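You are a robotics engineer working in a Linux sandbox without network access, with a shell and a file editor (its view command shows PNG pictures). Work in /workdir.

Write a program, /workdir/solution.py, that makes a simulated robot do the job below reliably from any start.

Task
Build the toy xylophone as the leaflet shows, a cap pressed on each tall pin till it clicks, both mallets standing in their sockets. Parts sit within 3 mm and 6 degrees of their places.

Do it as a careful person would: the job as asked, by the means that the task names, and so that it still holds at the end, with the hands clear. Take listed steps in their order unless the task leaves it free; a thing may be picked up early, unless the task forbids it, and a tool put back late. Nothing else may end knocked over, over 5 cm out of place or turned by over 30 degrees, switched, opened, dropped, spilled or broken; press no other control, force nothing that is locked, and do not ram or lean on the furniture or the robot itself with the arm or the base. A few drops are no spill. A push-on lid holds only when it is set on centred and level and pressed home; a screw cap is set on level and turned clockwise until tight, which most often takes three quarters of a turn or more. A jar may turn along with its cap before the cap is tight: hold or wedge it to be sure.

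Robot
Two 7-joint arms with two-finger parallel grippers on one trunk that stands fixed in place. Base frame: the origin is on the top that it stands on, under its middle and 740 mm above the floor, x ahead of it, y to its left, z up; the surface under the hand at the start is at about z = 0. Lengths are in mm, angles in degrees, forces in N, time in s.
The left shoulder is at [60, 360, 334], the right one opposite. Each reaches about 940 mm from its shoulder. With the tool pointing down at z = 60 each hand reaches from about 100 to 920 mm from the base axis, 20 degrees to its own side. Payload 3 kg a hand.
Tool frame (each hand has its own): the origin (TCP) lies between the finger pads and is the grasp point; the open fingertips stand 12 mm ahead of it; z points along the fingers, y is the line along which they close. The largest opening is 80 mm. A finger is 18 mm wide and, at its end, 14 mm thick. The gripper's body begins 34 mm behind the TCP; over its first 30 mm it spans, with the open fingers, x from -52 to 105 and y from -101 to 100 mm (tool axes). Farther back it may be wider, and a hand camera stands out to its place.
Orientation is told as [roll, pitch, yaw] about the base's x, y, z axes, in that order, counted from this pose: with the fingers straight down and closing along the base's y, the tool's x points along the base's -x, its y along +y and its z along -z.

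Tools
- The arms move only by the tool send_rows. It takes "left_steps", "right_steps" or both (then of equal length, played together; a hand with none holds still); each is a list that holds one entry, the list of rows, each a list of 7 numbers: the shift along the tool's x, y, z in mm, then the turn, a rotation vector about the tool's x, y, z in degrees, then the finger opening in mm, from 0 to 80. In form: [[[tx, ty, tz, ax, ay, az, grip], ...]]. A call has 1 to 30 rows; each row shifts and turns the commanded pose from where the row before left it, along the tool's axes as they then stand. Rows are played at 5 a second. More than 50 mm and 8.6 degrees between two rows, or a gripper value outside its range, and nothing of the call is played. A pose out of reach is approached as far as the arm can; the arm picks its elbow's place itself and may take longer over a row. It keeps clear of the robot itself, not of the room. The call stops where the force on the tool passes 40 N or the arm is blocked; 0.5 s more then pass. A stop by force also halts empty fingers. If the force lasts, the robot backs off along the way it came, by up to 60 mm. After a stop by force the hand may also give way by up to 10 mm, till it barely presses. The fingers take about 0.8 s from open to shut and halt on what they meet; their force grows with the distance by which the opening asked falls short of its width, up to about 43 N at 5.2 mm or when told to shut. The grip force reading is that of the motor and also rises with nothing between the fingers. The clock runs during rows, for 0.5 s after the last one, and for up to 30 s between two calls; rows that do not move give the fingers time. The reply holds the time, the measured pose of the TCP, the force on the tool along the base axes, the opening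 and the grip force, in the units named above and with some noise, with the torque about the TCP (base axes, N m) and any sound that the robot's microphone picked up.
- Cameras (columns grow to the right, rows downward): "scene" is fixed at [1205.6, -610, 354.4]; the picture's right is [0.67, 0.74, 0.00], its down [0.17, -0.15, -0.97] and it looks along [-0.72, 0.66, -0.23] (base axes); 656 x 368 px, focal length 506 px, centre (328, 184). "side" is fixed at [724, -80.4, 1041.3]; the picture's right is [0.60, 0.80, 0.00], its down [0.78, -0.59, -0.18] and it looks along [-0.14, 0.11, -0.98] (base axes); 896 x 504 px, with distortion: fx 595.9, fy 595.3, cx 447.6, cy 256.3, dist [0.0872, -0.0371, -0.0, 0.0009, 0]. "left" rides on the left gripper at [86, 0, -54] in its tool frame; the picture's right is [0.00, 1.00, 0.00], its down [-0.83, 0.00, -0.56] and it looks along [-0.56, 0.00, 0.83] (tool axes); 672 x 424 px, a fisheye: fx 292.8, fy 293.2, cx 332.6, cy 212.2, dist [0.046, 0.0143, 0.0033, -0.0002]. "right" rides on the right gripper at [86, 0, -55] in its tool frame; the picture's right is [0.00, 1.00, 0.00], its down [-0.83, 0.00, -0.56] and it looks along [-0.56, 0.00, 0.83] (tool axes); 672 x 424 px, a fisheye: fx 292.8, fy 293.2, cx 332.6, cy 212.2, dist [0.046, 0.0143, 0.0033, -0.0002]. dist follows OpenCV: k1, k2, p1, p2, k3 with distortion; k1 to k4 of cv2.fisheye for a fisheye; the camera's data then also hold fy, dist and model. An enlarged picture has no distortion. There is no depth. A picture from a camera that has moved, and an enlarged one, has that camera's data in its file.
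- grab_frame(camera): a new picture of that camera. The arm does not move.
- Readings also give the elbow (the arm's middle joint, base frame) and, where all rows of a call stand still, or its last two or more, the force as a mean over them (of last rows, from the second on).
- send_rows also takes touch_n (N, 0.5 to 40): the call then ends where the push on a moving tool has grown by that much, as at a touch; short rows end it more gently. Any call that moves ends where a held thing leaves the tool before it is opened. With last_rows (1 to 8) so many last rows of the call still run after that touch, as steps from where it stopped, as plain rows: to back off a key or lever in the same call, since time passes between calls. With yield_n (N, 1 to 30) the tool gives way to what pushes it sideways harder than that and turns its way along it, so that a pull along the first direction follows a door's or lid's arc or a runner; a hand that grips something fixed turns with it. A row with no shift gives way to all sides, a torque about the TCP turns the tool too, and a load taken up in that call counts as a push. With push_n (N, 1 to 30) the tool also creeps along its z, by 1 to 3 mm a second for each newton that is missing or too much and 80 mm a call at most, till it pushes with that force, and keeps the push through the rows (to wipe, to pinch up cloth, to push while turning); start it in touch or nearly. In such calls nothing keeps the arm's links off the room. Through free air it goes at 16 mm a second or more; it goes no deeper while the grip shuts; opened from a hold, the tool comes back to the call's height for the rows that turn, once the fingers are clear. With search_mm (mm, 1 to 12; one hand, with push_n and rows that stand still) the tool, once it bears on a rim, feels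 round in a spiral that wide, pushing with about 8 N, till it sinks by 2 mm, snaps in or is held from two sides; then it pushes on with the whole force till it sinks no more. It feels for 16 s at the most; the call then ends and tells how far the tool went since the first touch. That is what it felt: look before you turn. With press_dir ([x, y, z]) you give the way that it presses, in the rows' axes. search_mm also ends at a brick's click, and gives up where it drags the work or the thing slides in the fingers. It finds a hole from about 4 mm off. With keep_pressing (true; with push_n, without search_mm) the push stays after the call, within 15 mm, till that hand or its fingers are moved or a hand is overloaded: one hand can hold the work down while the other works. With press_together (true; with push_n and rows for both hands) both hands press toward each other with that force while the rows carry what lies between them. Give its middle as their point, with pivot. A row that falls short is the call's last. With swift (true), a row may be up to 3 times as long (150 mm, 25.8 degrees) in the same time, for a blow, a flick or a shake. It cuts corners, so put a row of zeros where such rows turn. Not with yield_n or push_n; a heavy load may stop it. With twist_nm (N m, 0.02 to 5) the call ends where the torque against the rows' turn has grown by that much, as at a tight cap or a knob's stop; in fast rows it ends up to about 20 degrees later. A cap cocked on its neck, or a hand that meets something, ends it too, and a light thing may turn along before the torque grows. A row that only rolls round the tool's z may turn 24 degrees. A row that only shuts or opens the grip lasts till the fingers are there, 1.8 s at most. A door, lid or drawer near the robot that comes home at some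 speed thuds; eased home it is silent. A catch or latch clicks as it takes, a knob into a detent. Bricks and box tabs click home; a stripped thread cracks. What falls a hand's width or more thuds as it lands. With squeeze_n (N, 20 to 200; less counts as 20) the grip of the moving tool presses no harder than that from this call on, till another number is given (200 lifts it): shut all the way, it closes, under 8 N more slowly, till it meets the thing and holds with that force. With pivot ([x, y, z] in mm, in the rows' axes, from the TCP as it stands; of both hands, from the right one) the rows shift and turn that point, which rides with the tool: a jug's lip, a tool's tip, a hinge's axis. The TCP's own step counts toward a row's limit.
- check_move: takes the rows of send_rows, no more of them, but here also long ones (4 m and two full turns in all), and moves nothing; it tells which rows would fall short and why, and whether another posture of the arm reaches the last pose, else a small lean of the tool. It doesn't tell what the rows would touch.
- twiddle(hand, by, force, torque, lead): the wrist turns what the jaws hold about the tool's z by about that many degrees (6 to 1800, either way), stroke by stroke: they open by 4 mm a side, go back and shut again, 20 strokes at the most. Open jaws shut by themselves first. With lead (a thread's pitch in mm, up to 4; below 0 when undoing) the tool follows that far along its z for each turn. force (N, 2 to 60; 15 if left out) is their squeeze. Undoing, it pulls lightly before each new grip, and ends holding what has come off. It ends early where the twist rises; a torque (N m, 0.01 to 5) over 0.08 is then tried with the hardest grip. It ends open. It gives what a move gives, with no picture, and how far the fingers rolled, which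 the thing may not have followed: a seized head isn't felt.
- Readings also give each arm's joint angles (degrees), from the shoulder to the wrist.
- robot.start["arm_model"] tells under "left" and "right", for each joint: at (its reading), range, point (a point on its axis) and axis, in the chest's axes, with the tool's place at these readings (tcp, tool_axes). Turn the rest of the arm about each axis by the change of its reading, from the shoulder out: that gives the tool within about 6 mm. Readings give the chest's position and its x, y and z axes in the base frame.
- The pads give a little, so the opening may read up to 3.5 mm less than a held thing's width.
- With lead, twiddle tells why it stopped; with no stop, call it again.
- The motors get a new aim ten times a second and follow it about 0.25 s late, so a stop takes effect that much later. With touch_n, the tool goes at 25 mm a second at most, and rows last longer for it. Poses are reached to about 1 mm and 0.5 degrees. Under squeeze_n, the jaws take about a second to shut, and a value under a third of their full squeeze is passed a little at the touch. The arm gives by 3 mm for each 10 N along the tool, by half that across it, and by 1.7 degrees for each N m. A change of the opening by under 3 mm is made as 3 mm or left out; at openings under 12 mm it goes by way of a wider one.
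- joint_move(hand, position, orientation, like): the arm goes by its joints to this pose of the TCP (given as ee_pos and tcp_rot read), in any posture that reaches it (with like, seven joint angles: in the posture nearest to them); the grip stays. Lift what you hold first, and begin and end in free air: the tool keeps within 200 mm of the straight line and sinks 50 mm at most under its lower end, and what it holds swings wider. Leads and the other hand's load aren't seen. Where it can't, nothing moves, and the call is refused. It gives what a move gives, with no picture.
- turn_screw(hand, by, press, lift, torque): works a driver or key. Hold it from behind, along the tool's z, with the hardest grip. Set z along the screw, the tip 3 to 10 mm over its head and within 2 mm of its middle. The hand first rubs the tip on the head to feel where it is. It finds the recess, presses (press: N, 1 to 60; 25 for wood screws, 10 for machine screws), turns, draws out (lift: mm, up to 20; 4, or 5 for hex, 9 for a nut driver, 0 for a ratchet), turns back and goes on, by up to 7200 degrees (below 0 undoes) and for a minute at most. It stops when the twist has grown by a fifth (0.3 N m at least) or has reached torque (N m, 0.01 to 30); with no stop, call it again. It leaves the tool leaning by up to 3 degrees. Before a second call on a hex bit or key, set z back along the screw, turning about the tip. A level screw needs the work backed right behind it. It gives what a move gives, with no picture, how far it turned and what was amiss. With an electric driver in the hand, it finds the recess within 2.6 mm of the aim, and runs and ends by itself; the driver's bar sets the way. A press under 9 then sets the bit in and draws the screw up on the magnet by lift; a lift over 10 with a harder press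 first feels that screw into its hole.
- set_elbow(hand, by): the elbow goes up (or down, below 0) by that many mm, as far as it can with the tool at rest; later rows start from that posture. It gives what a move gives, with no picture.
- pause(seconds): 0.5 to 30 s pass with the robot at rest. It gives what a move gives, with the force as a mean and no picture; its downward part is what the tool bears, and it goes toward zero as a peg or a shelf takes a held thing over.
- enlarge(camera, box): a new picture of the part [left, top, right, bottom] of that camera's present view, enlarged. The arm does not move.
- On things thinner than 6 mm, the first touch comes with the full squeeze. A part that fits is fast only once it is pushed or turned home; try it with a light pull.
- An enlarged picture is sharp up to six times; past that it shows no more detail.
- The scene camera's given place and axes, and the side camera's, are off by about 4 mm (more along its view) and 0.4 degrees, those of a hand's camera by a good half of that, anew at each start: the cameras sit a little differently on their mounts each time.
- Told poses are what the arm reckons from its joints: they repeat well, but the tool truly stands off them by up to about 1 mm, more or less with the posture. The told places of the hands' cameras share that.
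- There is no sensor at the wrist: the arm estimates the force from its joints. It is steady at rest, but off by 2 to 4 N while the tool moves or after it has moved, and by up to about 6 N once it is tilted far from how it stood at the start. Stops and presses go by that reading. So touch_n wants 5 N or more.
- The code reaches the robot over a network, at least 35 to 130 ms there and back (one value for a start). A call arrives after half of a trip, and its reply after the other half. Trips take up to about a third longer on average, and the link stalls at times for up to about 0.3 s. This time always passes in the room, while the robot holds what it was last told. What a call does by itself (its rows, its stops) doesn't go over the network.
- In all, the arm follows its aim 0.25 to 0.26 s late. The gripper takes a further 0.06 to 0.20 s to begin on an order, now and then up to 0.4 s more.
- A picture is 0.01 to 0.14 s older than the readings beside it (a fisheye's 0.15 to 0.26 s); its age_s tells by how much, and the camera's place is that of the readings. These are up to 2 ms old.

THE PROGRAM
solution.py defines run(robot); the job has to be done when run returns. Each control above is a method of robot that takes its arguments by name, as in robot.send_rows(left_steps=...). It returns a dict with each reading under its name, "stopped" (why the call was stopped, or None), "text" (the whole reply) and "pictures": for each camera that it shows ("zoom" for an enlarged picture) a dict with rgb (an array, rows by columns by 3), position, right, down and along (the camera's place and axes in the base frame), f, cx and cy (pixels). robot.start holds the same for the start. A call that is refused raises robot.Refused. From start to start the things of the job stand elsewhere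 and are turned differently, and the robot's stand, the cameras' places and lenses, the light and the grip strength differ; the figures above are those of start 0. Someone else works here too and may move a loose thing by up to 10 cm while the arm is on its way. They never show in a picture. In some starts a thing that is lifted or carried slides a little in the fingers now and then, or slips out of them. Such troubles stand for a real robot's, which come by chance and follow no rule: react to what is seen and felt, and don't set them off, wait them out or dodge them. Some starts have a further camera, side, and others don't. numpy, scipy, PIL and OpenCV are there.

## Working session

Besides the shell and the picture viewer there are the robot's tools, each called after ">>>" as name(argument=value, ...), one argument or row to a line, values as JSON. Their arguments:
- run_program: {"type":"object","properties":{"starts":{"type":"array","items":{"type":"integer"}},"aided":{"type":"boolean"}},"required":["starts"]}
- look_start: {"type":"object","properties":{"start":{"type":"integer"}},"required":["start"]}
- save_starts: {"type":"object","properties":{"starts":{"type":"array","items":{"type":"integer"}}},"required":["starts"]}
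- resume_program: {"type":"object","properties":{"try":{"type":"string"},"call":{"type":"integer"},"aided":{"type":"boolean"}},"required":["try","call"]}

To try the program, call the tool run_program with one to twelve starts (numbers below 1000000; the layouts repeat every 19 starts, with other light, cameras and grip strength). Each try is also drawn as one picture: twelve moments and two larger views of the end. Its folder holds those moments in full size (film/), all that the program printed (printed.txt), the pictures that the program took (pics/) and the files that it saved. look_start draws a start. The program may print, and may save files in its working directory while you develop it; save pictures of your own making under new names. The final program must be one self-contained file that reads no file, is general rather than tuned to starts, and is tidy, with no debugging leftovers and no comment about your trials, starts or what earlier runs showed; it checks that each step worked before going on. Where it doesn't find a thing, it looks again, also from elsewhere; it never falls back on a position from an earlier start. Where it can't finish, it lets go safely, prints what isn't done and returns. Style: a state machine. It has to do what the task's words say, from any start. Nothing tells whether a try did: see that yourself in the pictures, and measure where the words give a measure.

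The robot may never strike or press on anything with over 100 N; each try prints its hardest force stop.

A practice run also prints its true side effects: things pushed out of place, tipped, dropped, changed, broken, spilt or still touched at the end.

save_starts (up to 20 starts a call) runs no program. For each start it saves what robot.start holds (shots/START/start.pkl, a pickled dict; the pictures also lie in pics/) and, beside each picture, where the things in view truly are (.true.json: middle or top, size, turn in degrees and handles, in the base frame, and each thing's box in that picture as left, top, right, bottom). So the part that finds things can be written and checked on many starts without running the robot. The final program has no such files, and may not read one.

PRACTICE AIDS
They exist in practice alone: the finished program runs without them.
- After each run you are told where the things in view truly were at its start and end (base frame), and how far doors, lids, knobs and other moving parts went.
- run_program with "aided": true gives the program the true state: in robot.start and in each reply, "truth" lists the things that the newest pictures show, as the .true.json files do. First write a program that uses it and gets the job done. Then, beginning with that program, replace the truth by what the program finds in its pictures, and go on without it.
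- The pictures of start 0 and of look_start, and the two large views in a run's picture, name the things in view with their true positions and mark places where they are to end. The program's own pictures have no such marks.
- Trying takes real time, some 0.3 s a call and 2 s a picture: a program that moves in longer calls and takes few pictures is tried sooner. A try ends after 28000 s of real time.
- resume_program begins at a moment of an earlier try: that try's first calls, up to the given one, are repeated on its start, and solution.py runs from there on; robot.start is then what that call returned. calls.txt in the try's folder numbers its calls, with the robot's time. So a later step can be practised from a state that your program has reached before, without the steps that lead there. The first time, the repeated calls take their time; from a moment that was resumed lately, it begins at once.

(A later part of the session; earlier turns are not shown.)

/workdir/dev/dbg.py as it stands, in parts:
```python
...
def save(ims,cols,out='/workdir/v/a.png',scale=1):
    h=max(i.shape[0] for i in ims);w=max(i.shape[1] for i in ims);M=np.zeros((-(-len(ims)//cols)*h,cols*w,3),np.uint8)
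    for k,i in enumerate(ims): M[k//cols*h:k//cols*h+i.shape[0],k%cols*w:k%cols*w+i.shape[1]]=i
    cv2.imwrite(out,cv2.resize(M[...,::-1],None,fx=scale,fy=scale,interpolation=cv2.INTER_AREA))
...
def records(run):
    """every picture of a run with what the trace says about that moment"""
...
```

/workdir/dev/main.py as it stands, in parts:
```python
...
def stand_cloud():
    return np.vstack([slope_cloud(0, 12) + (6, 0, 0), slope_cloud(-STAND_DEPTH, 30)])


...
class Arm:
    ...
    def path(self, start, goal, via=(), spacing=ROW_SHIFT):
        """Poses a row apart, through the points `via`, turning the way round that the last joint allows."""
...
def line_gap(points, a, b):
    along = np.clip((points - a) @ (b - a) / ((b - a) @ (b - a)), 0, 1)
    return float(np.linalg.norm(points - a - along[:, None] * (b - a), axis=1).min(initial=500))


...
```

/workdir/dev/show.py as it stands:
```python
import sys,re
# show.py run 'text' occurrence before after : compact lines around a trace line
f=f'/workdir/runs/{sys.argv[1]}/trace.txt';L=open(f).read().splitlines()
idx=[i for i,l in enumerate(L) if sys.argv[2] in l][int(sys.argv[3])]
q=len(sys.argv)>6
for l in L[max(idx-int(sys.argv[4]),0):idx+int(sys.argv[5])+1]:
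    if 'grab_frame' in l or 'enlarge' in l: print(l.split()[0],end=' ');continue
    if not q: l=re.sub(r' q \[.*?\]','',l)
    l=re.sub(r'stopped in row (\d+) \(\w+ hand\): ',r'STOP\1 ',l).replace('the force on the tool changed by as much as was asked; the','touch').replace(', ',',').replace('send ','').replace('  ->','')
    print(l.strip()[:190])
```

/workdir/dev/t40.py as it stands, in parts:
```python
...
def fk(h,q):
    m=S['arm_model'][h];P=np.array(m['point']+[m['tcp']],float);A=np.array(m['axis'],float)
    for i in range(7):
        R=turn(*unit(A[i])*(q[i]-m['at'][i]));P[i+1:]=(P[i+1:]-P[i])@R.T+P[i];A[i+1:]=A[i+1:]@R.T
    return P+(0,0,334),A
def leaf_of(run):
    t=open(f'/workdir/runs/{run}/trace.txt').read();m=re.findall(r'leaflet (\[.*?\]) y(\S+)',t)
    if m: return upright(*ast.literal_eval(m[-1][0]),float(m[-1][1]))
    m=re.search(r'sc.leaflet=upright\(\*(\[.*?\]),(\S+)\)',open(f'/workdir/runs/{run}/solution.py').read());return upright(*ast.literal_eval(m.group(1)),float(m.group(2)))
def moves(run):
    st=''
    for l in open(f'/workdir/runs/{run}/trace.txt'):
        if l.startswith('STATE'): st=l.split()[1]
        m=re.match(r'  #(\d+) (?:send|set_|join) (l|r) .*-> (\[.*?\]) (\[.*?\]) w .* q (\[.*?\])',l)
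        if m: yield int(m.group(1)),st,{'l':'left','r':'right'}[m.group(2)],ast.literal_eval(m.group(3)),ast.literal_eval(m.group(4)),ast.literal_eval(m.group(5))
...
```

```bash
cd /workdir; python3 dev/show.py 031_start75 'TROUBLE the orange bar did not stay' 0 62 6 q | grep -v "fit track_frame\|fit offsets"; grep -n "thud" runs/031_start75/trace.txt | cut -c1-260
```

```text
STATE deliver the orange bar on its pins right t=213 cpu=30
#150 fit find_in_hand [175.0,107.2,75.9] y45.3 t1.4 d [0.31,-0.6,0.92] [0.0,-1.4,-0.1] n152 s0.46 f0.39 b0.18
STATE seat_bar the orange bar on its pins right t=213 cpu=31
#152 r 18 [603.1,-32.6,77.7] [-2.0,-0.1,96.7] w 22.2 F [-1.4,1.1,-0.5] q [48,36,-17,109,16,35,-76]
#153 fit find_in_hand [603.4,-31.0,68.5] y-83.2 t2.1 d [-1.13,0.13,1.01] [-0.0,-0.7,0.2] n148 s0.51 f0.58 b0.46
#155 r 2 [604.1,-33.0,71.8] [-2.0,-0.8,96.3] w 22.2 F [-1.1,1.8,-0.5] q [47,37,-16,109,17,34,-76]
#156 r 2 [603.3,-32.5,69.2] [-2.0,-0.8,96.8] w 22.2 F [-0.8,0.7,-0.9] q [47,37,-16,109,17,34,-77]
#157 r 2 [604.2,-33.5,68.1] [-2.0,-0.8,96.8] w 22.2 F [-0.3,1.3,-0.2] q [46,38,-16,109,17,34,-77]
#158 r 2 [603.2,-32.8,67.8] [-2.0,-0.8,96.8] w 22.2 F [-0.4,1.5,-0.4] q [46,37,-16,109,17,34,-77]
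#159 r 2 [603.2,-33.0,67.8] [-2.3,-1.2,96.3] w 22.2 F [0.0,1.6,-0.5] q [46,37,-16,109,17,33,-76]
#160 r 2 [603.3,-32.9,67.6] [-2.0,-0.7,96.8] w 22.2 F [0.1,1.3,-0.3] q [46,38,-16,109,17,34,-77]
#161 r 6 {'touch_n': 8} -> [605.2,-32.3,52.9] [-2.0,-1.1,96.8] w 22.4 F [-1.2,-1.9,2.4] q [46,39,-15,108,17,32,-77]
#162 r 2 [605.0,-32.0,52.8] [-2.0,-1.1,96.8] w 31.2 F [-0.3,0.4,-1.6] q [46,39,-15,108,17,32,-77]  ['heard: thud']
#163 r 3 [604.8,-32.5,66.4] [-1.7,-0.7,96.9] w 31.2 F [-0.9,1.2,0.1] q [46,38,-15,108,16,34,-76]  ['heard: thud']
#164 r 3 [604.2,-32.5,112.0] [-1.7,-0.8,96.9] w 31.2 F [-0.9,2.4,0.4] q [47,32,-16,109,14,38,-75]
STATE check_seat the orange bar on its pins right t=232 cpu=32
#167 r 17 [513.1,-42.6,239.8] [0.0,-0.1,-25.4] w 80.1 F [0.3,1.1,-1.5] q [78,10,-44,124,9,49,54]
#170 r 8 [512.2,-42.9,239.1] [0.0,0.0,25.0] w 80.1 F [-0.3,2.3,-1.1] q [71,9,-37,124,7,49,5]
#173 r 8 [512.3,-43.3,240.2] [0.1,0.1,75.1] w 80.1 F [-0.4,1.0,-0.7] q [69,9,-35,124,7,49,-45]
#176 r 8 [513.0,-42.8,239.8] [0.1,-0.1,124.9] w 80.1 F [-0.1,0.8,0.4] q [63,8,-29,124,5,49,-94]
TROUBLE the orange bar did not stay in its place
STATE recover the orange bar on its pins right t=245 cpu=33
#178 r 2 [513.1,-42.9,239.8] [0.0,-0.1,124.8] w 49.9 F [-0.2,0.8,0.4] q [63,8,-29,124,5,49,-94]
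#179 STATE choose the orange bar on its pins right t=247 cpu=34
way right cost 2.4 [603.6,-32.9,51.8] y-83.3 t2.2 open 31.0 grip [0.4,0.0,10.2] y0.1 t0.1
STATE search_fallen the orange bar on its pins right t=247 cpu=34
183:  #162 send r 2  -> [605.0, -32.0, 52.8] [-2.0, -1.1, 96.8] w 31.2 F [-0.3, 0.4, -1.6] q [46, 39, -15, 108, 17, 32, -77]  ['heard: thud']
184:  #163 send r 3  -> [604.8, -32.5, 66.4] [-1.7, -0.7, 96.9] w 31.2 F [-0.9, 1.2, 0.1] q [46, 38, -15, 108, 16, 34, -76]  ['heard: thud']
```

```bash
cd /workdir; python3 dev/show.py 031_start73 'TROUBLE the teal bar is no longer' 0 8 64 q | grep -v "fit track_frame\|fit offsets"
```

```text
fit grasp [215.9,326.5,5.0] y49.2 t0.0 d [0.18,-0.12,0.0] [0.0,0.0,-0.0] n178 s1.00 f1.00 b1.00
#181 r 2 [232.6,345.8,33.6] [-0.2,10.1,48.9] w 35.3 F [0.4,0.1,1.9] q [43,79,59,63,-57,76,47]
#182 r 2 [232.0,345.7,31.5] [0.1,9.7,49.5] w 35.3 F [1.2,0.3,1.4] q [43,79,59,64,-57,75,47]
#183 r 2 [232.2,345.3,29.7] [-0.2,10.1,48.9] w 35.3 F [0.4,0.3,1.0] q [43,79,59,63,-57,75,47]
#184 r 5 {'touch_n': 7} -> [232.1,344.9,15.1] [-0.2,10.1,48.9] w 35.3 F [0.6,0.1,1.3] q [44,80,58,62,-57,74,47]
#185 r 2 [232.4,345.1,15.3] [0.1,9.6,49.5] w 22.0 F [0.2,0.4,0.7] q [43,80,58,63,-57,74,46]
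#186 r 3 [232.2,344.6,30.7] [0.1,9.7,49.4] w 22.0 F [0.3,1.3,-1.4] q [43,78,58,64,-56,74,47]
#187 r 3 [233.2,345.5,85.3] [0.3,10.0,49.4] w 0.0 F [3.0,-0.5,-0.7] q [41,75,62,66,-55,79,47] STOP3 the held thing left the tool; the commanded pose is now the measured one
TROUBLE the teal bar is no longer in the right hand
STATE recover the teal bar on its pins right t=225 cpu=25
#188 r 2 [233.3,345.5,85.6] [0.3,10.0,49.4] w 0.0 F [2.8,-0.3,-0.9] q [41,75,62,66,-55,79,47]
#189 r 2 [233.3,345.5,85.5] [0.3,10.0,49.4] w 50.4 F [2.8,-0.4,-0.7] q [41,75,62,66,-55,79,47]
#190 STATE choose the teal bar on its pins right t=228 cpu=26
way right cost 10.7 [232.0,345.3,15.7] y-130.8 t10.0 open 35.0 grip [25.0,0.0,10.7] y180.0 t10.0
STATE search_fallen the teal bar on its pins right t=228 cpu=26
#192 r 7 [212.3,261.4,219.6] [0.1,-0.1,16.3] w 80.1 F [0.7,2.0,-0.6] q [18,52,74,102,-54,70,91]
#193 set_ r 0 {'hand': 'right','by': 150} -> [212.0,261.8,220.5] [0.1,-0.1,16.4] w 80.1 F [-0.1,0.8,-1.1] q [46,26,34,104,-18,54,71]
#194 #195 check right hand would fall short: row 5,6,7 (row 5: the arm would meet the other arm; short by 0.0 mm and 4.0 degrees; no clear posture reaches the last pose from here; it does with th
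#196 check right hand would fall short: row 5,6,7 (row 5: the arm would meet the other arm; short by 9.0 mm and 7.0 degrees; no clear posture reaches the last pose from here; it does with th
#197 check right hand would fall short: row 4,5,6,7 (row 4: the arm would meet the other arm; short by 14.0 mm and 4.0 degrees; another posture of the arm reaches the last pose)
#199 r 8 [213.2,261.9,378.9] [-0.2,0.1,66.2] w 80.1 F [2.0,0.7,0.3] q [38,20,45,91,-15,75,19]
#200 set_ r 0 {'hand': 'right','by': 150} -> [213.4,261.5,378.8] [-0.1,0.2,66.0] w 80.1 F [0.9,0.3,1.1] q [53,16,26,92,-8,74,15]
#201 #202 check right hand would fall short: row 1,2,3,4,5,6,7 (row 1: the arm would meet the other arm; short by 11.0 mm and 4.0 degrees; another posture of the arm reaches the last pose)
#203 check right hand would fall short: row 6,7 (row 6: the arm would meet the other arm; short by 20.0 mm and 4.0 degrees; another posture of the arm reaches the last pose)
#205 r 10 [212.1,261.5,219.9] [0.0,0.1,116.0] w 80.1 F [0.6,0.3,0.4] q [47,26,33,104,-17,54,-29]
#206 set_ r 0 {'hand': 'right','by': 150} -> [212.1,261.7,219.9] [0.1,0.1,116.0] w 80.1 F [0.4,-0.6,-0.5] q [57,24,21,105,-10,54,-33]
#207 #209 r 8 [212.4,261.4,219.9] [-0.2,-0.1,166.3] w 80.1 F [-0.1,1.4,0.3] q [52,25,27,105,-14,53,-81]
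LOOSE [('[223.1,326.3,7.2] y55.7 t3.1',[-0.01,0.05,1.0],'D')] 1
STATE choose the teal bar on its pins right t=243 cpu=37
way right cost 10.7 [232.0,345.3,15.7] y-130.8 t10.0 open 35.0 grip [25.0,0.0,10.7] y180.0 t10.0
STATE examine the teal bar on its pins right t=243 cpu=37
#211 check right hand would fall short: row 10,11,12,13,14,15,16,17,18,19 (row 10: the arm would meet the other arm; short by 3.0 mm and 6.0 degrees; no clear posture reaches the last pose f
#212 check right hand would fall short: row 8,9,10,11,12,13,14,15,16,17,18,19 (row 8: the arm would meet the other arm; short by 1.0 mm and 7.0 degrees; another posture of the arm reaches th
#214 r 20 [207.9,262.0,202.4] [0.0,0.0,16.4] w 80.1 F [2.2,1.8,0.4] q [53,26,26,106,-14,52,69]
#215 #217 r 8 [208.1,262.7,141.9] [-0.1,-0.3,66.7] w 80.1 F [0.9,0.2,0.9] q [43,36,37,106,-28,48,28]
#218 set_ r 0 {'hand': 'right','by': 150} -> [208.1,262.7,141.9] [-0.1,-0.3,66.6] w 80.1 F [0.9,0.2,0.8] q [43,36,37,106,-28,48,28]
#219 #221 r 8 [207.7,263.0,142.2] [0.1,0.2,117.0] w 80.1 F [-0.7,0.2,-0.9] q [37,39,45,105,-35,51,-19]
#222 set_ r 0 {'hand': 'right','by': 150} -> [207.9,262.9,142.1] [0.1,0.2,116.9] w 80.1 F [-1.4,0.1,-0.1] q [41,37,40,105,-31,49,-21]
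#223 #225 r 8 [208.2,263.2,141.8] [0.2,0.0,166.6] w 80.1 F [0.9,0.1,0.2] q [34,41,48,104,-38,52,-67]
#226 set_ r 0 {'hand': 'right','by': 150} -> [208.1,263.2,141.8] [0.2,-0.1,166.5] w 80.1 F [-0.1,-1.2,0.2] q [44,36,36,105,-28,48,-73]
#227 LOOSE [('[223.2,327.0,5.0] y55.6 t0.0',[0.0,0.0,1.0],'E')] 1
STATE choose the teal bar on its pins right t=271 cpu=44
#228 check right hand would fall short: row 11,12,13 (row 11: the arm would meet the robot's body; short by 28.0 mm and 0.0 degrees; no clear posture reaches the last pose from here; it does
#229 check right hand would fall short: row 12,13,14,15,16,17,18,19 (row 12: the arm would meet the robot's body; short by 6.0 mm and 7.0 degrees; no clear posture reaches the last pose from
#230 check right hand would fall short: row 11,12,13 (row 11: the arm would meet the robot's body; short by 28.0 mm and 0.0 degrees; no clear posture reaches the last pose from here; it does
#231 check right hand would fall short: row 12,13,14,15,16,17,18,19 (row 12: the arm would meet the robot's body; short by 4.0 mm and 5.0 degrees; no clear posture reaches the last pose from
#232 check right hand would fall short: row 11,12,13 (row 11: the arm would meet the robot's body; short by 8.0 mm and 0.0 degrees; no clear posture reaches the last pose from here; it does 
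#233 check right hand would fall short: row 8,9,10,11,12,13,14,15,16 (row 8: the arm would meet the robot's body; short by 3.0 mm and 3.0 degrees; another posture of the arm reaches the last
#234 check right hand would fall short: row 8,9,10,11,12,13,14,15,16 (row 8: the arm would meet the robot's body; short by 3.0 mm and 3.0 degrees; no clear posture reaches the last pose from
#236 r 17 [250.8,367.8,101.6] [0.0,-9.9,55.6] w 50.0 F [0.8,0.7,0.3] q [48,56,36,81,-45,48,44]
#237 set_ r 0 {'hand': 'right','by': 150} -> [250.8,367.8,101.8] [0.0,-9.9,55.7] w 50.0 F [0.8,0.8,0.2] q [48,56,36,81,-45,48,43]
way right cost 27.2 [251.0,367.7,15.7] y-124.4 t10.0 open 35.0 grip [49.3,0.0,10.7] y180.0 t10.0
STATE aim the teal bar on its pins right t=284 cpu=44
#238 #240 r 4 [238.9,349.1,100.1] [0.1,8.3,55.7] w 50.0 F [1.3,0.9,0.7] q [40,75,65,65,-60,81,42]
```

```bash
cd /workdir; python3 dev/show.py 031_start75 'STATE deliver the orange' 0 22 1 | grep -v "fit track_frame\|fit offsets"; cd dev; cat t20.py; python3 t20.py 031_start75 150 153 154 165
```

```text
way right cost 5.0 [175.7,106.6,15.0] y45.3 t0.0 open 30.0 grip [0.0,0.0,10.0] y-0.0 t0.0
STATE grasp the orange bar on its pins right t=191 cpu=30
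#131 r 4 [176.3,106.2,42.7] [-0.1,0.0,-134.6] w 30.4 F [-1.2,1.6,-0.6]
#132 fit grasp [177.4,105.5,5.0] y45.3 t0.0 d [0.41,0.06,0.0] [0.0,0.0,0.0] n207 s1.00 f1.00 b1.00
#133 r 2 [175.7,106.8,33.5] [0.3,0.0,-134.9] w 30.4 F [-0.2,0.4,-0.4]
#134 r 2 [176.0,107.5,30.7] [0.0,0.0,-134.6] w 30.4 F [-0.3,0.9,0.1]
#135 r 2 [176.3,105.9,28.3] [0.0,0.0,-134.6] w 30.4 F [0.6,1.3,0.3]
#136 r 2 [175.9,107.6,29.2] [0.0,0.0,-134.6] w 30.4 F [1.0,2.0,-0.8]
#137 r 2 [175.9,107.6,29.2] [0.0,0.0,-134.6] w 30.4 F [1.1,2.0,-0.9]
#138 r 2 [175.4,106.8,29.4] [0.0,0.0,-134.6] w 30.4 F [1.3,1.7,-0.9]
#139 r 5 {'touch_n': 7} -> [176.4,105.7,22.0] [0.1,0.0,-134.6] w 30.4 F [-0.1,0.0,0.5] STOP5 touch commanded pose now l
#140 r 2 [176.7,106.6,29.2] [0.0,-0.1,-135.0] w 30.4 F [-0.1,2.3,-0.9]
#141 r 2 [176.7,106.6,29.1] [0.0,-0.1,-134.5] w 30.4 F [-0.5,2.4,-1.0]
#142 r 5 {'touch_n': 7} -> [176.3,106.0,22.0] [0.1,-0.1,-134.5] w 30.4 F [-1.2,2.1,0.4] STOP4 touch commanded pose now l
#143 r 2 [176.1,108.1,28.7] [0.0,-0.1,-134.5] w 30.4 F [-0.8,2.6,-0.5]
#144 r 2 [174.4,107.5,29.6] [-0.1,0.4,-135.0] w 30.4 F [-0.1,1.7,-0.5]
#145 r 2 [175.3,107.4,28.5] [0.0,-0.1,-134.5] w 30.4 F [0.3,1.1,-0.6]
#146 r 5 {'touch_n': 7} -> [175.9,107.8,15.0] [0.0,-0.1,-134.6] w 30.4 F [0.1,1.1,0.0]
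#147 r 2 [175.1,108.4,15.2] [0.0,-0.1,-134.6] w 22.2 F [0.5,1.4,-0.5]
#148 r 3 [175.4,107.7,30.7] [0.0,-0.1,-134.6] w 22.2 F [-0.7,1.1,-1.2]
#149 r 3 [174.7,107.7,85.2] [0.0,-0.1,-134.6] w 22.2 F [-0.1,2.0,-0.6]
STATE deliver the orange bar on its pins right t=213 cpu=30
#150 
from dbg import *
import sys
run=sys.argv[1];calls=[int(c) for c in sys.argv[2:]]
R=[r for r in records(run) if r['call'] in calls]
ims=[]
for r in R:
    im=cv2.imread(r['file'])[...,::-1].copy();im=cv2.resize(im,None,fx=420/im.shape[0],fy=420/im.shape[0],interpolation=cv2.INTER_AREA)
    cv2.putText(im,'%d %s'%(r['call'],r['state']),(4,16),0,.5,(255,255,0),1);ims.append(im)
save(ims,3)
```

View /workdir/v/a.png

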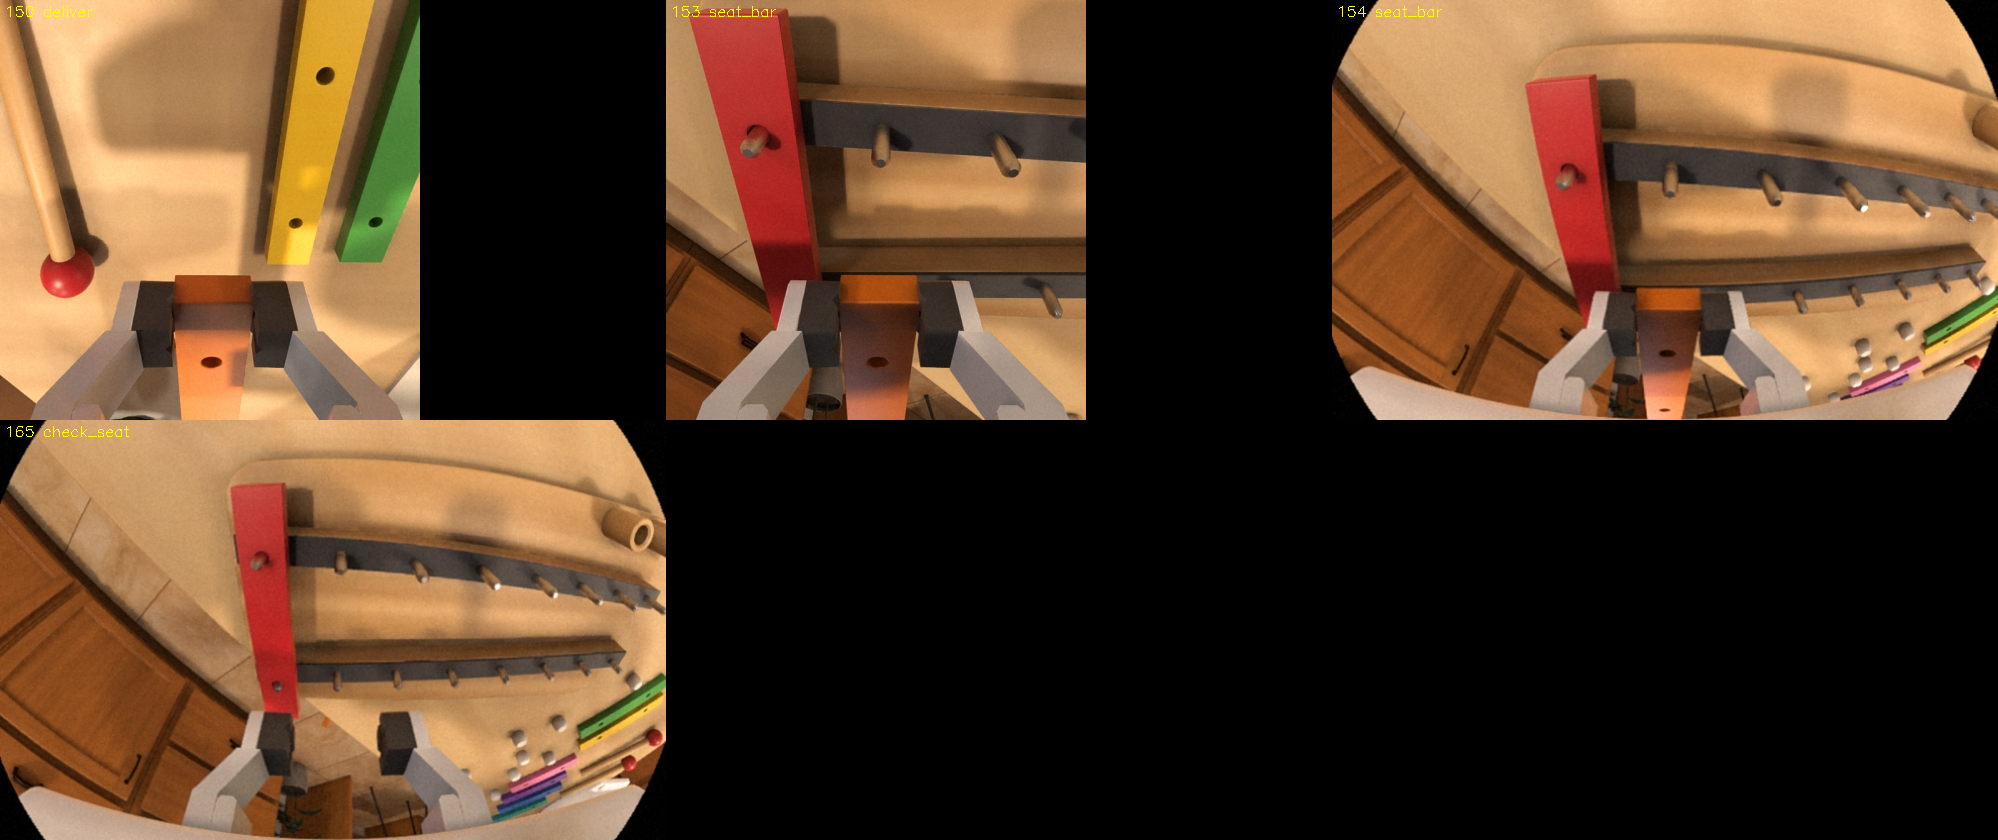

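```bash
cd /workdir/dev; cat > t49.py <<'E'
import re,glob,numpy as np,collections
D=collections.defaultdict(list)
for f in sorted(glob.glob('/workdir/runs/0[23]*/trace.txt')):
    run=f.split('/')[-2]
    if run<'020': continue
    cur=[];st=None;call=None
    def flush():
        if cur:
            first=cur[0];best=max(cur[1:],default=(0,0))
            use=best if best[0]>max(first[0]+.06,.65) else first
            kind='bar' if st[1].startswith('the') else 'cap' if 'a cap' in st[1] else 'mallet'
            D[kind].append((use[0],use[1],run,call,st[0],use is not first,use[2]))
        cur.clear()
    for l in open(f):
        m=re.match(r'    fit find_in_hand .* d (\[.*?\]) .*s(\S+) f(\S+) b(\S+)',l)
        if m: s,_,b=map(float,m.groups()[1:]);cur.append(((s+2*b)/3,s,m.group(1)));continue
        flush()
        m=re.match(r'STATE (\S+) (.*) (left|right) t=',l)
        if m: st=m.groups()
        m=re.match(r'  #(\d+) enlarge',l)
        if m: call=int(m.group(1))
for k,v in D.items():
    m=np.array([x[0] for x in v]);print(k,len(v),np.percentile(m,[0,1,2,5,10,25,50]).round(2),'multi-start used',sum(x[5] for x in v))
    for x in sorted(v)[:14]: print('   %.2f s%.2f'%x[:2],*x[2:])
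E
python3 t49.py; python3 show.py 031_start73 'STATE aim the teal bar' 1 0 14 q | cut -c1-260
```

```text
bar 655 [0.27 0.69 0.82 0.94 0.96 1.   1.  ] multi-start used 0
   0.27 s0.46 031_start75 150 deliver False [0.31, -0.6, 0.92]
   0.39 s0.40 020_start3 294 deliver False [-3.31, 0.13, 1.12]
   0.39 s0.40 031_start79 215 deliver False [-5.88, 0.13, -0.37]
   0.48 s0.51 031_start75 153 seat_bar False [-1.13, 0.13, 1.01]
   0.61 s0.64 026_start3 346 deliver False [0.02, -0.85, -5.19]
   0.64 s0.75 031_start63 431 deliver False [-0.5, 0.21, -0.67]
   0.68 s0.78 031_start63 600 deliver False [-0.11, 0.02, 1.82]
   0.69 s0.84 031_start63 434 seat_bar False [0.3, -0.01, 0.37]
   0.70 s0.85 031_start63 437 seat_bar False [-0.29, 0.14, -0.04]
   0.74 s0.87 031_start63 367 deliver False [-0.43, -0.24, 1.99]
   0.76 s0.90 030_start12 62 seat_bar False [0.98, -0.02, -0.0]
   0.78 s0.89 022_start55 63 seat_bar False [1.15, 0.11, -4.39]
   0.78 s0.90 031_start63 298 deliver False [-1.08, 0.2, 2.18]
   0.82 s0.81 030_start8 422 deliver False [5.28, -0.52, -0.9]
cap 629 [0.37 0.45 0.5  0.57 0.68 0.86 0.95] multi-start used 0
   0.37 s0.41 022_start50 435 deliver False [-0.7, -0.06, 0.02]
   0.39 s0.41 022_start50 539 deliver False [-0.15, -0.02, 0.01]
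   0.39 s0.36 022_start50 604 deliver False [1.95, -0.04, -0.03]
   0.42 s0.43 022_start50 558 deliver False [-0.03, -0.03, 0.01]
   0.43 s0.46 031_start79 549 deliver False [0.02, -0.03, -0.0]
   0.44 s0.47 022_start50 610 seat_cap False [2.1, -0.04, -0.04]
   0.45 s0.47 029_start12 498 deliver False [-0.78, -0.05, 0.01]
   0.46 s0.47 030_start12 558 deliver False [0.38, -0.05, -0.01]
   0.47 s0.51 030_start12 528 deliver False [-0.56, -0.03, 0.01]
   0.47 s0.46 031_start63 888 deliver False [-2.43, -0.01, 0.05]
   0.48 s0.49 022_start50 463 deliver False [0.44, -0.05, -0.0]
   0.50 s0.51 029_start12 543 deliver False [-0.72, -0.05, 0.01]
   0.50 s0.51 030_start12 481 deliver False [-0.45, -0.05, -0.0]
   0.50 s0.53 031_start59 506 deliver False [0.48, 0.06, -0.01]
mallet 137 [0.41 0.75 0.78 0.87 0.9  0.96 0.98] multi-start used 0
   0.41 s0.36 022_start46 857 seat_mallet False [0.67, -0.41, -1.19]
   0.74 s0.79 029_start12 1062 seat_mallet False [0.01, -0.02, -0.49]
   0.76 s0.78 030_start12 971 seat_mallet False [0.08, 0.12, -0.33]
   0.79 s0.82 020_start11 660 seat_mallet False [-0.51, -0.41, -0.26]
   0.81 s0.82 022_start55 738 seat_mallet False [0.22, 0.26, 0.16]
   0.85 s0.82 022_start49 703 seat_mallet False [-0.1, -0.07, -0.26]
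   0.86 s0.95 022_start45 926 seat_mallet False [-0.02, -0.09, -0.51]
   0.87 s0.78 031_start64 759 seat_mallet False [0.25, -0.32, 0.36]
   0.88 s0.81 031_start65 673 seat_mallet False [-0.05, -0.05, -0.28]
   0.88 s0.80 020_start16 684 seat_mallet False [-0.22, 0.02, 0.56]
   0.88 s0.89 022_start48 770 seat_mallet False [0.2, 0.2, 0.23]
   0.89 s0.86 022_start47 811 seat_mallet False [0.39, 0.11, -0.86]
   0.89 s0.86 031_start65 670 seat_mallet False [-0.3, 0.31, 0.38]
   0.90 s0.84 022_start45 811 seat_mallet False [0.17, -0.25, 0.53]
STATE aim the teal bar on its pins right t=284 cpu=44
#238 #240 r 4 [238.9,349.1,100.1] [0.1,8.3,55.7] w 50.0 F [1.3,0.9,0.7] q [40,75,65,65,-60,81,42]
#241 set_ r 0 {'hand': 'right','by': 150} -> [238.4,349.1,100.5] [0.1,8.2,55.7] w 50.0 F [1.1,0.0,0.1] q [41,74,62,65,-57,80,41]
way right cost 13.7 [237.3,347.6,15.7] y-124.4 t10.0 open 31.0 grip [25.0,0.0,10.7] y180.0 t10.0
STATE grasp the teal bar on its pins right t=288 cpu=45
#242 r 4 [240.4,349.7,103.3] [0.3,8.1,55.7] w 31.1 F [0.9,0.2,-0.1] q [37,90,88,64,-83,93,45] STOP1 the arm was blocked (upper arm on something outside); the commanded pose is now
#243 r 1 [238.3,349.1,100.9] [0.2,8.1,55.7] w 31.1 F [1.0,0.6,0.5] q [37,90,87,64,-83,93,45]
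TROUBLE STOP1 the arm was blocked (upper arm on something outside); the commanded pose is now the measured one
STATE recover the teal bar on its pins right t=291 cpu=45
#244 r 2 [238.1,349.1,100.7] [0.3,8.1,55.7] w 50.0 F [0.9,0.6,0.7] q [37,90,87,64,-83,93,45]
#245 STATE choose the teal bar on its pins right t=292 cpu=45
#246 check right hand would fall short: row 27,28,29 (row 27: the arm would meet the robot's body; short by 30.0 mm and 0.0 degrees; no clear posture reaches the last pose from here; it does
#247 check right hand would fall short: row 27,28,29 (row 27: the arm would meet the robot's body; short by 28.0 mm and 0.0 degrees; no clear posture reaches the last pose from here; it does
```

```bash
cd /workdir/dev; cat > t50.py <<'E'
from dbg import *
import sys
ims=[]
for a in sys.argv[1:]:
    run,c=a.split(':');r=[r for r in records(run) if r['call']==int(c)][0]
    im=cv2.imread(r['file'])[...,::-1].copy();im=cv2.resize(im,None,fx=400/im.shape[0],fy=400/im.shape[0],interpolation=cv2.INTER_AREA)
    cv2.putText(im,'%s %s'%(a,r['state']),(4,16),0,.5,(255,255,0),1);ims.append(im)
save(ims,4)
E
python3 t50.py 020_start3:294 031_start79:215 026_start3:346 022_start55:63 022_start50:435 022_start50:610 031_start79:549 022_start46:857; python3 show.py 031_start79 '#215 enl' 0 12 6 | cut -c1-170
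```

```text
STATE grasp the teal bar on its pins right t=220 cpu=24
#206 r 4 [223.3,347.4,42.6] [0.2,-10.0,-143.1] w 31.0 F [-1.2,0.2,0.9]
#207 fit grasp [184.3,317.4,5.0] y36.6 t0.0 d [-0.26,-0.49,0.0] [0.0,0.0,-0.1] n188 s1.00 f0.99 b1.00
#208 r 2 [223.3,347.3,34.5] [-0.3,-10.2,-143.6] w 31.0 F [-1.7,-0.2,0.5]
#209 r 2 [224.3,346.8,31.0] [0.1,-9.9,-143.1] w 31.0 F [-0.9,0.7,0.5]
#210 r 2 [224.1,346.6,29.9] [0.1,-9.9,-143.6] w 31.0 F [-0.7,0.7,0.8]
#211 r 5 {'touch_n': 7} -> [223.0,346.4,15.4] [0.1,-10.0,-143.6] w 31.0 F [-0.6,-0.9,1.5]
#212 r 2 [223.1,346.3,15.4] [-0.3,-10.2,-143.6] w 22.0 F [-0.9,-1.2,1.4]
#213 r 3 [223.8,347.3,30.4] [-0.3,-10.2,-143.6] w 22.0 F [-0.7,0.1,0.5]
#214 r 3 [223.9,347.2,86.0] [-0.2,-10.2,-143.1] w 22.3 F [0.0,-1.5,1.3]
STATE deliver the teal bar on its pins right t=230 cpu=24
#215 fit find_in_hand [180.4,314.8,75.2] y37.3 t1.6 d [-5.88,0.13,-0.37] [-0.0,1.5,0.2] n150 s0.40 f0.36 b0.39
STATE set_down the teal bar on its pins right t=230 cpu=25
#217 r 8 [241.3,102.5,75.8] [-0.2,-20.7,-166.6] w 22.0 F [-0.9,1.1,-1.0]
#218 set_ r 0 {'hand': 'right','by': 150} -> [241.5,102.8,75.6] [-0.2,-20.6,-166.6] w 22.0 F [-1.2,0.0,-0.2]
#219 r 5 [242.9,102.7,25.6] [-0.5,-20.6,-165.9] w 22.0 F [-1.0,0.0,-0.7]
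#220 r 4 {'touch_n': 6} -> [243.4,102.4,16.4] [-0.5,-20.6,-166.4] w 22.0 F [-1.7,-0.6,0.6]
```

View /workdir/v/a.png

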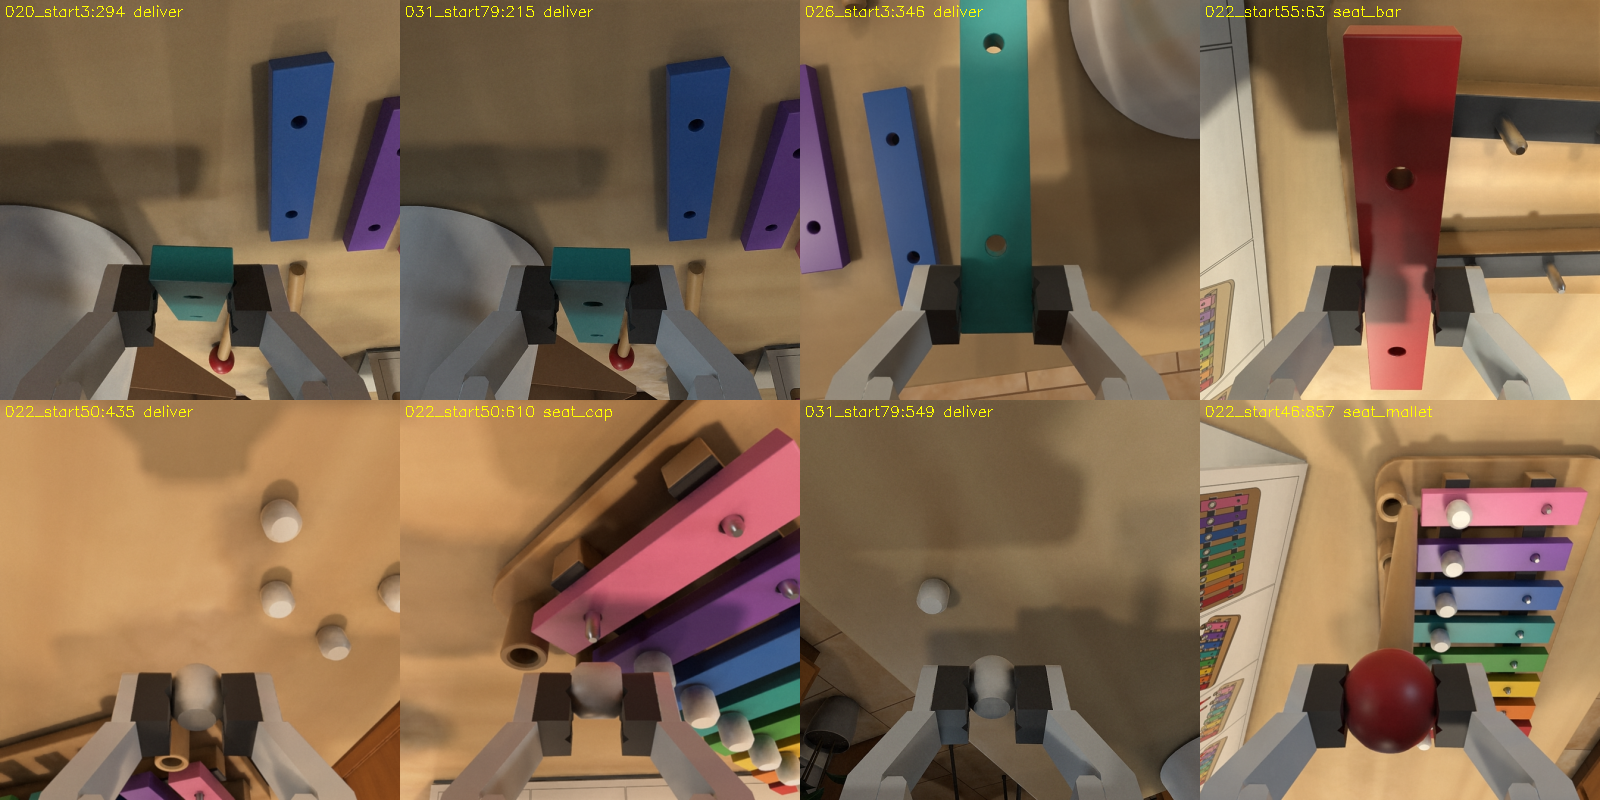

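```bash
cd /workdir/dev; cat t40.py | head -40; cat t38.py | head -30
```

```text
from dbg import *
import pickle
S=pickle.load(open('/workdir/shots/17/start.pkl','rb'))
def fk(h,q):
    m=S['arm_model'][h];P=np.array(m['point']+[m['tcp']],float);A=np.array(m['axis'],float)
    for i in range(7):
        R=turn(*unit(A[i])*(q[i]-m['at'][i]));P[i+1:]=(P[i+1:]-P[i])@R.T+P[i];A[i+1:]=A[i+1:]@R.T
    return P+(0,0,334),A
def leaf_of(run):
    t=open(f'/workdir/runs/{run}/trace.txt').read();m=re.findall(r'leaflet (\[.*?\]) y(\S+)',t)
    if m: return upright(*ast.literal_eval(m[-1][0]),float(m[-1][1]))
    m=re.search(r'sc.leaflet=upright\(\*(\[.*?\]),(\S+)\)',open(f'/workdir/runs/{run}/solution.py').read());return upright(*ast.literal_eval(m.group(1)),float(m.group(2)))
def moves(run):
    st=''
    for l in open(f'/workdir/runs/{run}/trace.txt'):
        if l.startswith('STATE'): st=l.split()[1]
        m=re.match(r'  #(\d+) (?:send|set_|join) (l|r) .*-> (\[.*?\]) (\[.*?\]) w .* q (\[.*?\])',l)
        if m: yield int(m.group(1)),st,{'l':'left','r':'right'}[m.group(2)],ast.literal_eval(m.group(3)),ast.literal_eval(m.group(4)),ast.literal_eval(m.group(5))
if __name__=='__main__':
  for run in sys.argv[1:]:
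    C=leaf_of(run)(slope_cloud(0,10));T=cKDTree(C);out=[]
    for n,st,h,p,r,q in moves(run):
        P,A=fk(h,q);w=P[4]
        out.append((round(T.query(w)[0]),round(T.query(w+90*A[5])[0]),round(T.query(w-90*A[5])[0]),round(line_gap(C,P[3],P[4])),n,st,h[0]))
    if len(sys.argv)==2: print(*[o for o in out if o[0]<150][:30],sep='\n')
    else: print(run,np.round(leaf_of(run).p[:2]),round(leaf_of(run).yaw),min(out),min(out,key=lambda o:o[1])[1:2],min(out,key=lambda o:o[2])[2:3],min(out,key=lambda o:o[3])[3:4])
from dbg import *
def leaf_of(run):
    L=open(f'/workdir/runs/{run}/trace.txt').read().splitlines()
    m=re.search(r'leaflet (\[.*?\]) y(\S+)',[l for l in L if l.startswith('    frame')][-1]);return upright(*ast.literal_eval(m.group(1)),float(m.group(2)))
if __name__=='__main__':
  for run in sys.argv[1:]:
    leaf=leaf_of(run);R=[r for r in records(run) if not r['zoom']];out=[]
    for r in R[::(1 if len(sys.argv)==2 else 3)]:
        v=view_of(r);f=Scene.find_leaflet(v,leaf.p,130)
        if f and f.length>150: e=leaf.inverse@f.pose;out.append('%d:(%.0f,%.0f,%.0f°)%.1f'%(r['call'],*e.p[:2],e.yaw,f.support))
    print(run,' '.join(out),flush=True)
```

```bash
cd /workdir/dev; cat > t51.py <<'E'
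from t40 import *
for run in sorted(os.path.basename(d) for d in glob.glob('/workdir/runs/031*')+glob.glob('/workdir/runs/022*')+glob.glob('/workdir/runs/020*')):
    try: C=leaf_of(run)(stand_cloud())
    except Exception: continue
    out=[]
    for n,st,h,p,r,q in moves(run):
        P,A=fk(h,q);out.append((round(line_gap(C,P[1],P[3])),round(line_gap(C,P[3],P[4])),n,st,h[0],P[3].round().tolist()))
    print(run,min(out),min(out,key=lambda o:o[1])[:5])
    if run=='031_start73': print(*[o for o in out if o[0]<110][:12],sep='\n')
E
python3 t51.py; python3 t38.py 031_start73 | cut -c1-900
```

```text
020_start11 (90, 190, 557, 'grasp', 'r', [333.0, -189.0, 389.0]) (157, 121, 316, 'seat_cap', 'r')
020_start16 (76, 161, 214, 'grasp', 'r', [235.0, -84.0, 351.0]) (178, 109, 389, 'grasp', 'r')
020_start18 (72, 194, 200, 'grasp', 'r', [247.0, -92.0, 349.0]) (145, 140, 325, 'grasp', 'r')
020_start2 (103, 232, 436, 'grasp', 'r', [343.0, -234.0, 439.0]) (135, 105, 496, 'grasp', 'r')
020_start3 (60, 169, 286, 'grasp', 'r', [261.0, -103.0, 322.0]) (91, 126, 296, 'set_down', 'r')
020_start8 (138, 165, 263, 'grasp', 'r', [225.0, -99.0, 441.0]) (206, 88, 835, 'set_down', 'r')
022_start42 (95, 183, 624, 'grasp', 'r', [323.0, -177.0, 399.0]) (143, 94, 592, 'grasp', 'r')
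022_start43 (120, 166, 61, 'grasp', 'r', [251.0, -119.0, 443.0]) (236, 124, 420, 'grasp', 'l')
022_start44 (93, 192, 388, 'grasp', 'r', [286.0, -139.0, 416.0]) (122, 121, 513, 'grasp', 'r')
022_start45 (130, 225, 410, 'grasp', 'r', [146.0, -70.0, 458.0]) (164, 120, 163, 'grasp', 'r')
022_start46 (145, 166, 298, 'grasp', 'r', [186.0, -79.0, 443.0]) (206, 67, 819, 'set_down', 'r')
022_start47 (96, 188, 634, 'grasp', 'r', [331.0, -187.0, 389.0]) (158, 169, 440, 'grasp', 'r')
022_start48 (115, 173, 60, 'grasp', 'r', [260.0, -124.0, 439.0]) (245, 168, 414, 'grasp', 'l')
022_start49 (88, 191, 599, 'grasp', 'r', [339.0, -198.0, 384.0]) (156, 111, 352, 'seat_cap', 'r')
022_start50 (159, 165, 70, 'seat_bar', 'l', [218.0, 117.0, 484.0]) (212, 111, 354, 'grasp', 'l')
022_start54 (67, 155, 234, 'grasp', 'r', [247.0, -92.0, 335.0]) (188, 108, 743, 'hand_over', 'r')
022_start55 (133, 279, 746, 'seat_mallet', 'r', [268.0, -230.0, 550.0]) (312, 139, 322, 'seat_cap', 'l')
022_start56 (58, 177, 918, 'grasp', 'r', [362.0, -236.0, 317.0]) (143, 124, 1042, 'set_down', 'r')
031_start58 (109, 229, 562, 'grasp', 'r', [342.0, -238.0, 444.0]) (281, 127, 693, 'grasp', 'l')
031_start59 (105, 229, 544, 'grasp', 'r', [334.0, -220.0, 443.0]) (284, 130, 675, 'grasp', 'l')
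031_start61 (93, 191, 537, 'grasp', 'r', [336.0, -197.0, 396.0]) (139, 127, 588, 'set_down', 'r')
031_start62 (120, 167, 58, 'grasp', 'r', [251.0, -119.0, 443.0]) (243, 153, 642, 'grasp', 'l')
031_start63 (91, 151, 752, 'grasp', 'r', [233.0, -94.0, 412.0]) (123, 125, 1153, 'grasp', 'r')
031_start64 (124, 221, 310, 'grasp', 'r', [188.0, -85.0, 455.0]) (164, 128, 153, 'grasp', 'r')
031_start65 (143, 167, 199, 'grasp', 'r', [200.0, -86.0, 444.0]) (208, 92, 729, 'grasp', 'r')
031_start66 (96, 190, 553, 'grasp', 'r', [338.0, -198.0, 387.0]) (161, 166, 363, 'grasp', 'r')
031_start69 (164, 251, 453, 'calibrate', 'r', [194.0, -266.0, 616.0]) (200, 227, 561, 'calibrate', 'l')
031_start73 (64, 154, 243, 'grasp', 'r', [263.0, -104.0, 330.0]) (180, 99, 718, 'grasp', 'r')
(103, 190, 173, 'choose', 'r', [246.0, -101.0, 404.0])
(103, 190, 174, 'choose', 'r', [246.0, -101.0, 404.0])
(95, 181, 177, 'aim', 'r', [250.0, -100.0, 388.0])
(95, 181, 178, 'aim', 'r', [250.0, -100.0, 388.0])
(80, 166, 179, 'grasp', 'r', [248.0, -94.0, 359.0])
(76, 162, 181, 'grasp', 'r', [245.0, -91.0, 353.0])
(76, 162, 182, 'grasp', 'r', [245.0, -91.0, 353.0])
(76, 162, 183, 'grasp', 'r', [245.0, -91.0, 353.0])
(73, 157, 184, 'grasp', 'r', [241.0, -88.0, 346.0])
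(73, 159, 185, 'grasp', 'r', [245.0, -91.0, 346.0])
(79, 164, 186, 'grasp', 'r', [245.0, -92.0, 357.0])
(90, 176, 187, 'grasp', 'r', [250.0, -98.0, 378.0])
031_start75 (128, 264, 120, 'seat_bar', 'r', [319.0, -260.0, 506.0]) (146, 173, 144, 'grasp', 'r')
031_start79 (61, 168, 212, 'grasp', 'r', [254.0, -98.0, 324.0]) (165, 130, 727, 'set_down', 'r')
031_start73 8:(0,-6,-0°)0.9 16:(5,4,0°)0.9 28:(3,-11,0°)1.0 33:(-3,-2,-0°)1.0 36:(3,-2,-0°)1.0 286:(4,-5,0°)1.0 709:(4,47,0°)0.8 726:(1,-8,0°)1.0 736:(2,-4,0°)1.0 750:(3,-4,0°)1.0 754:(-1,-6,0°)1.0 791:(2,-111,0°)0.9 802:(2,-49,0°)1.0 810:(-4,-11,0°)1.0 841:(1,-14,0°)1.0 849:(1,112,0°)0.8 850:(1,112,0°)0.9 853:(-1,1,-0°)0.9
```

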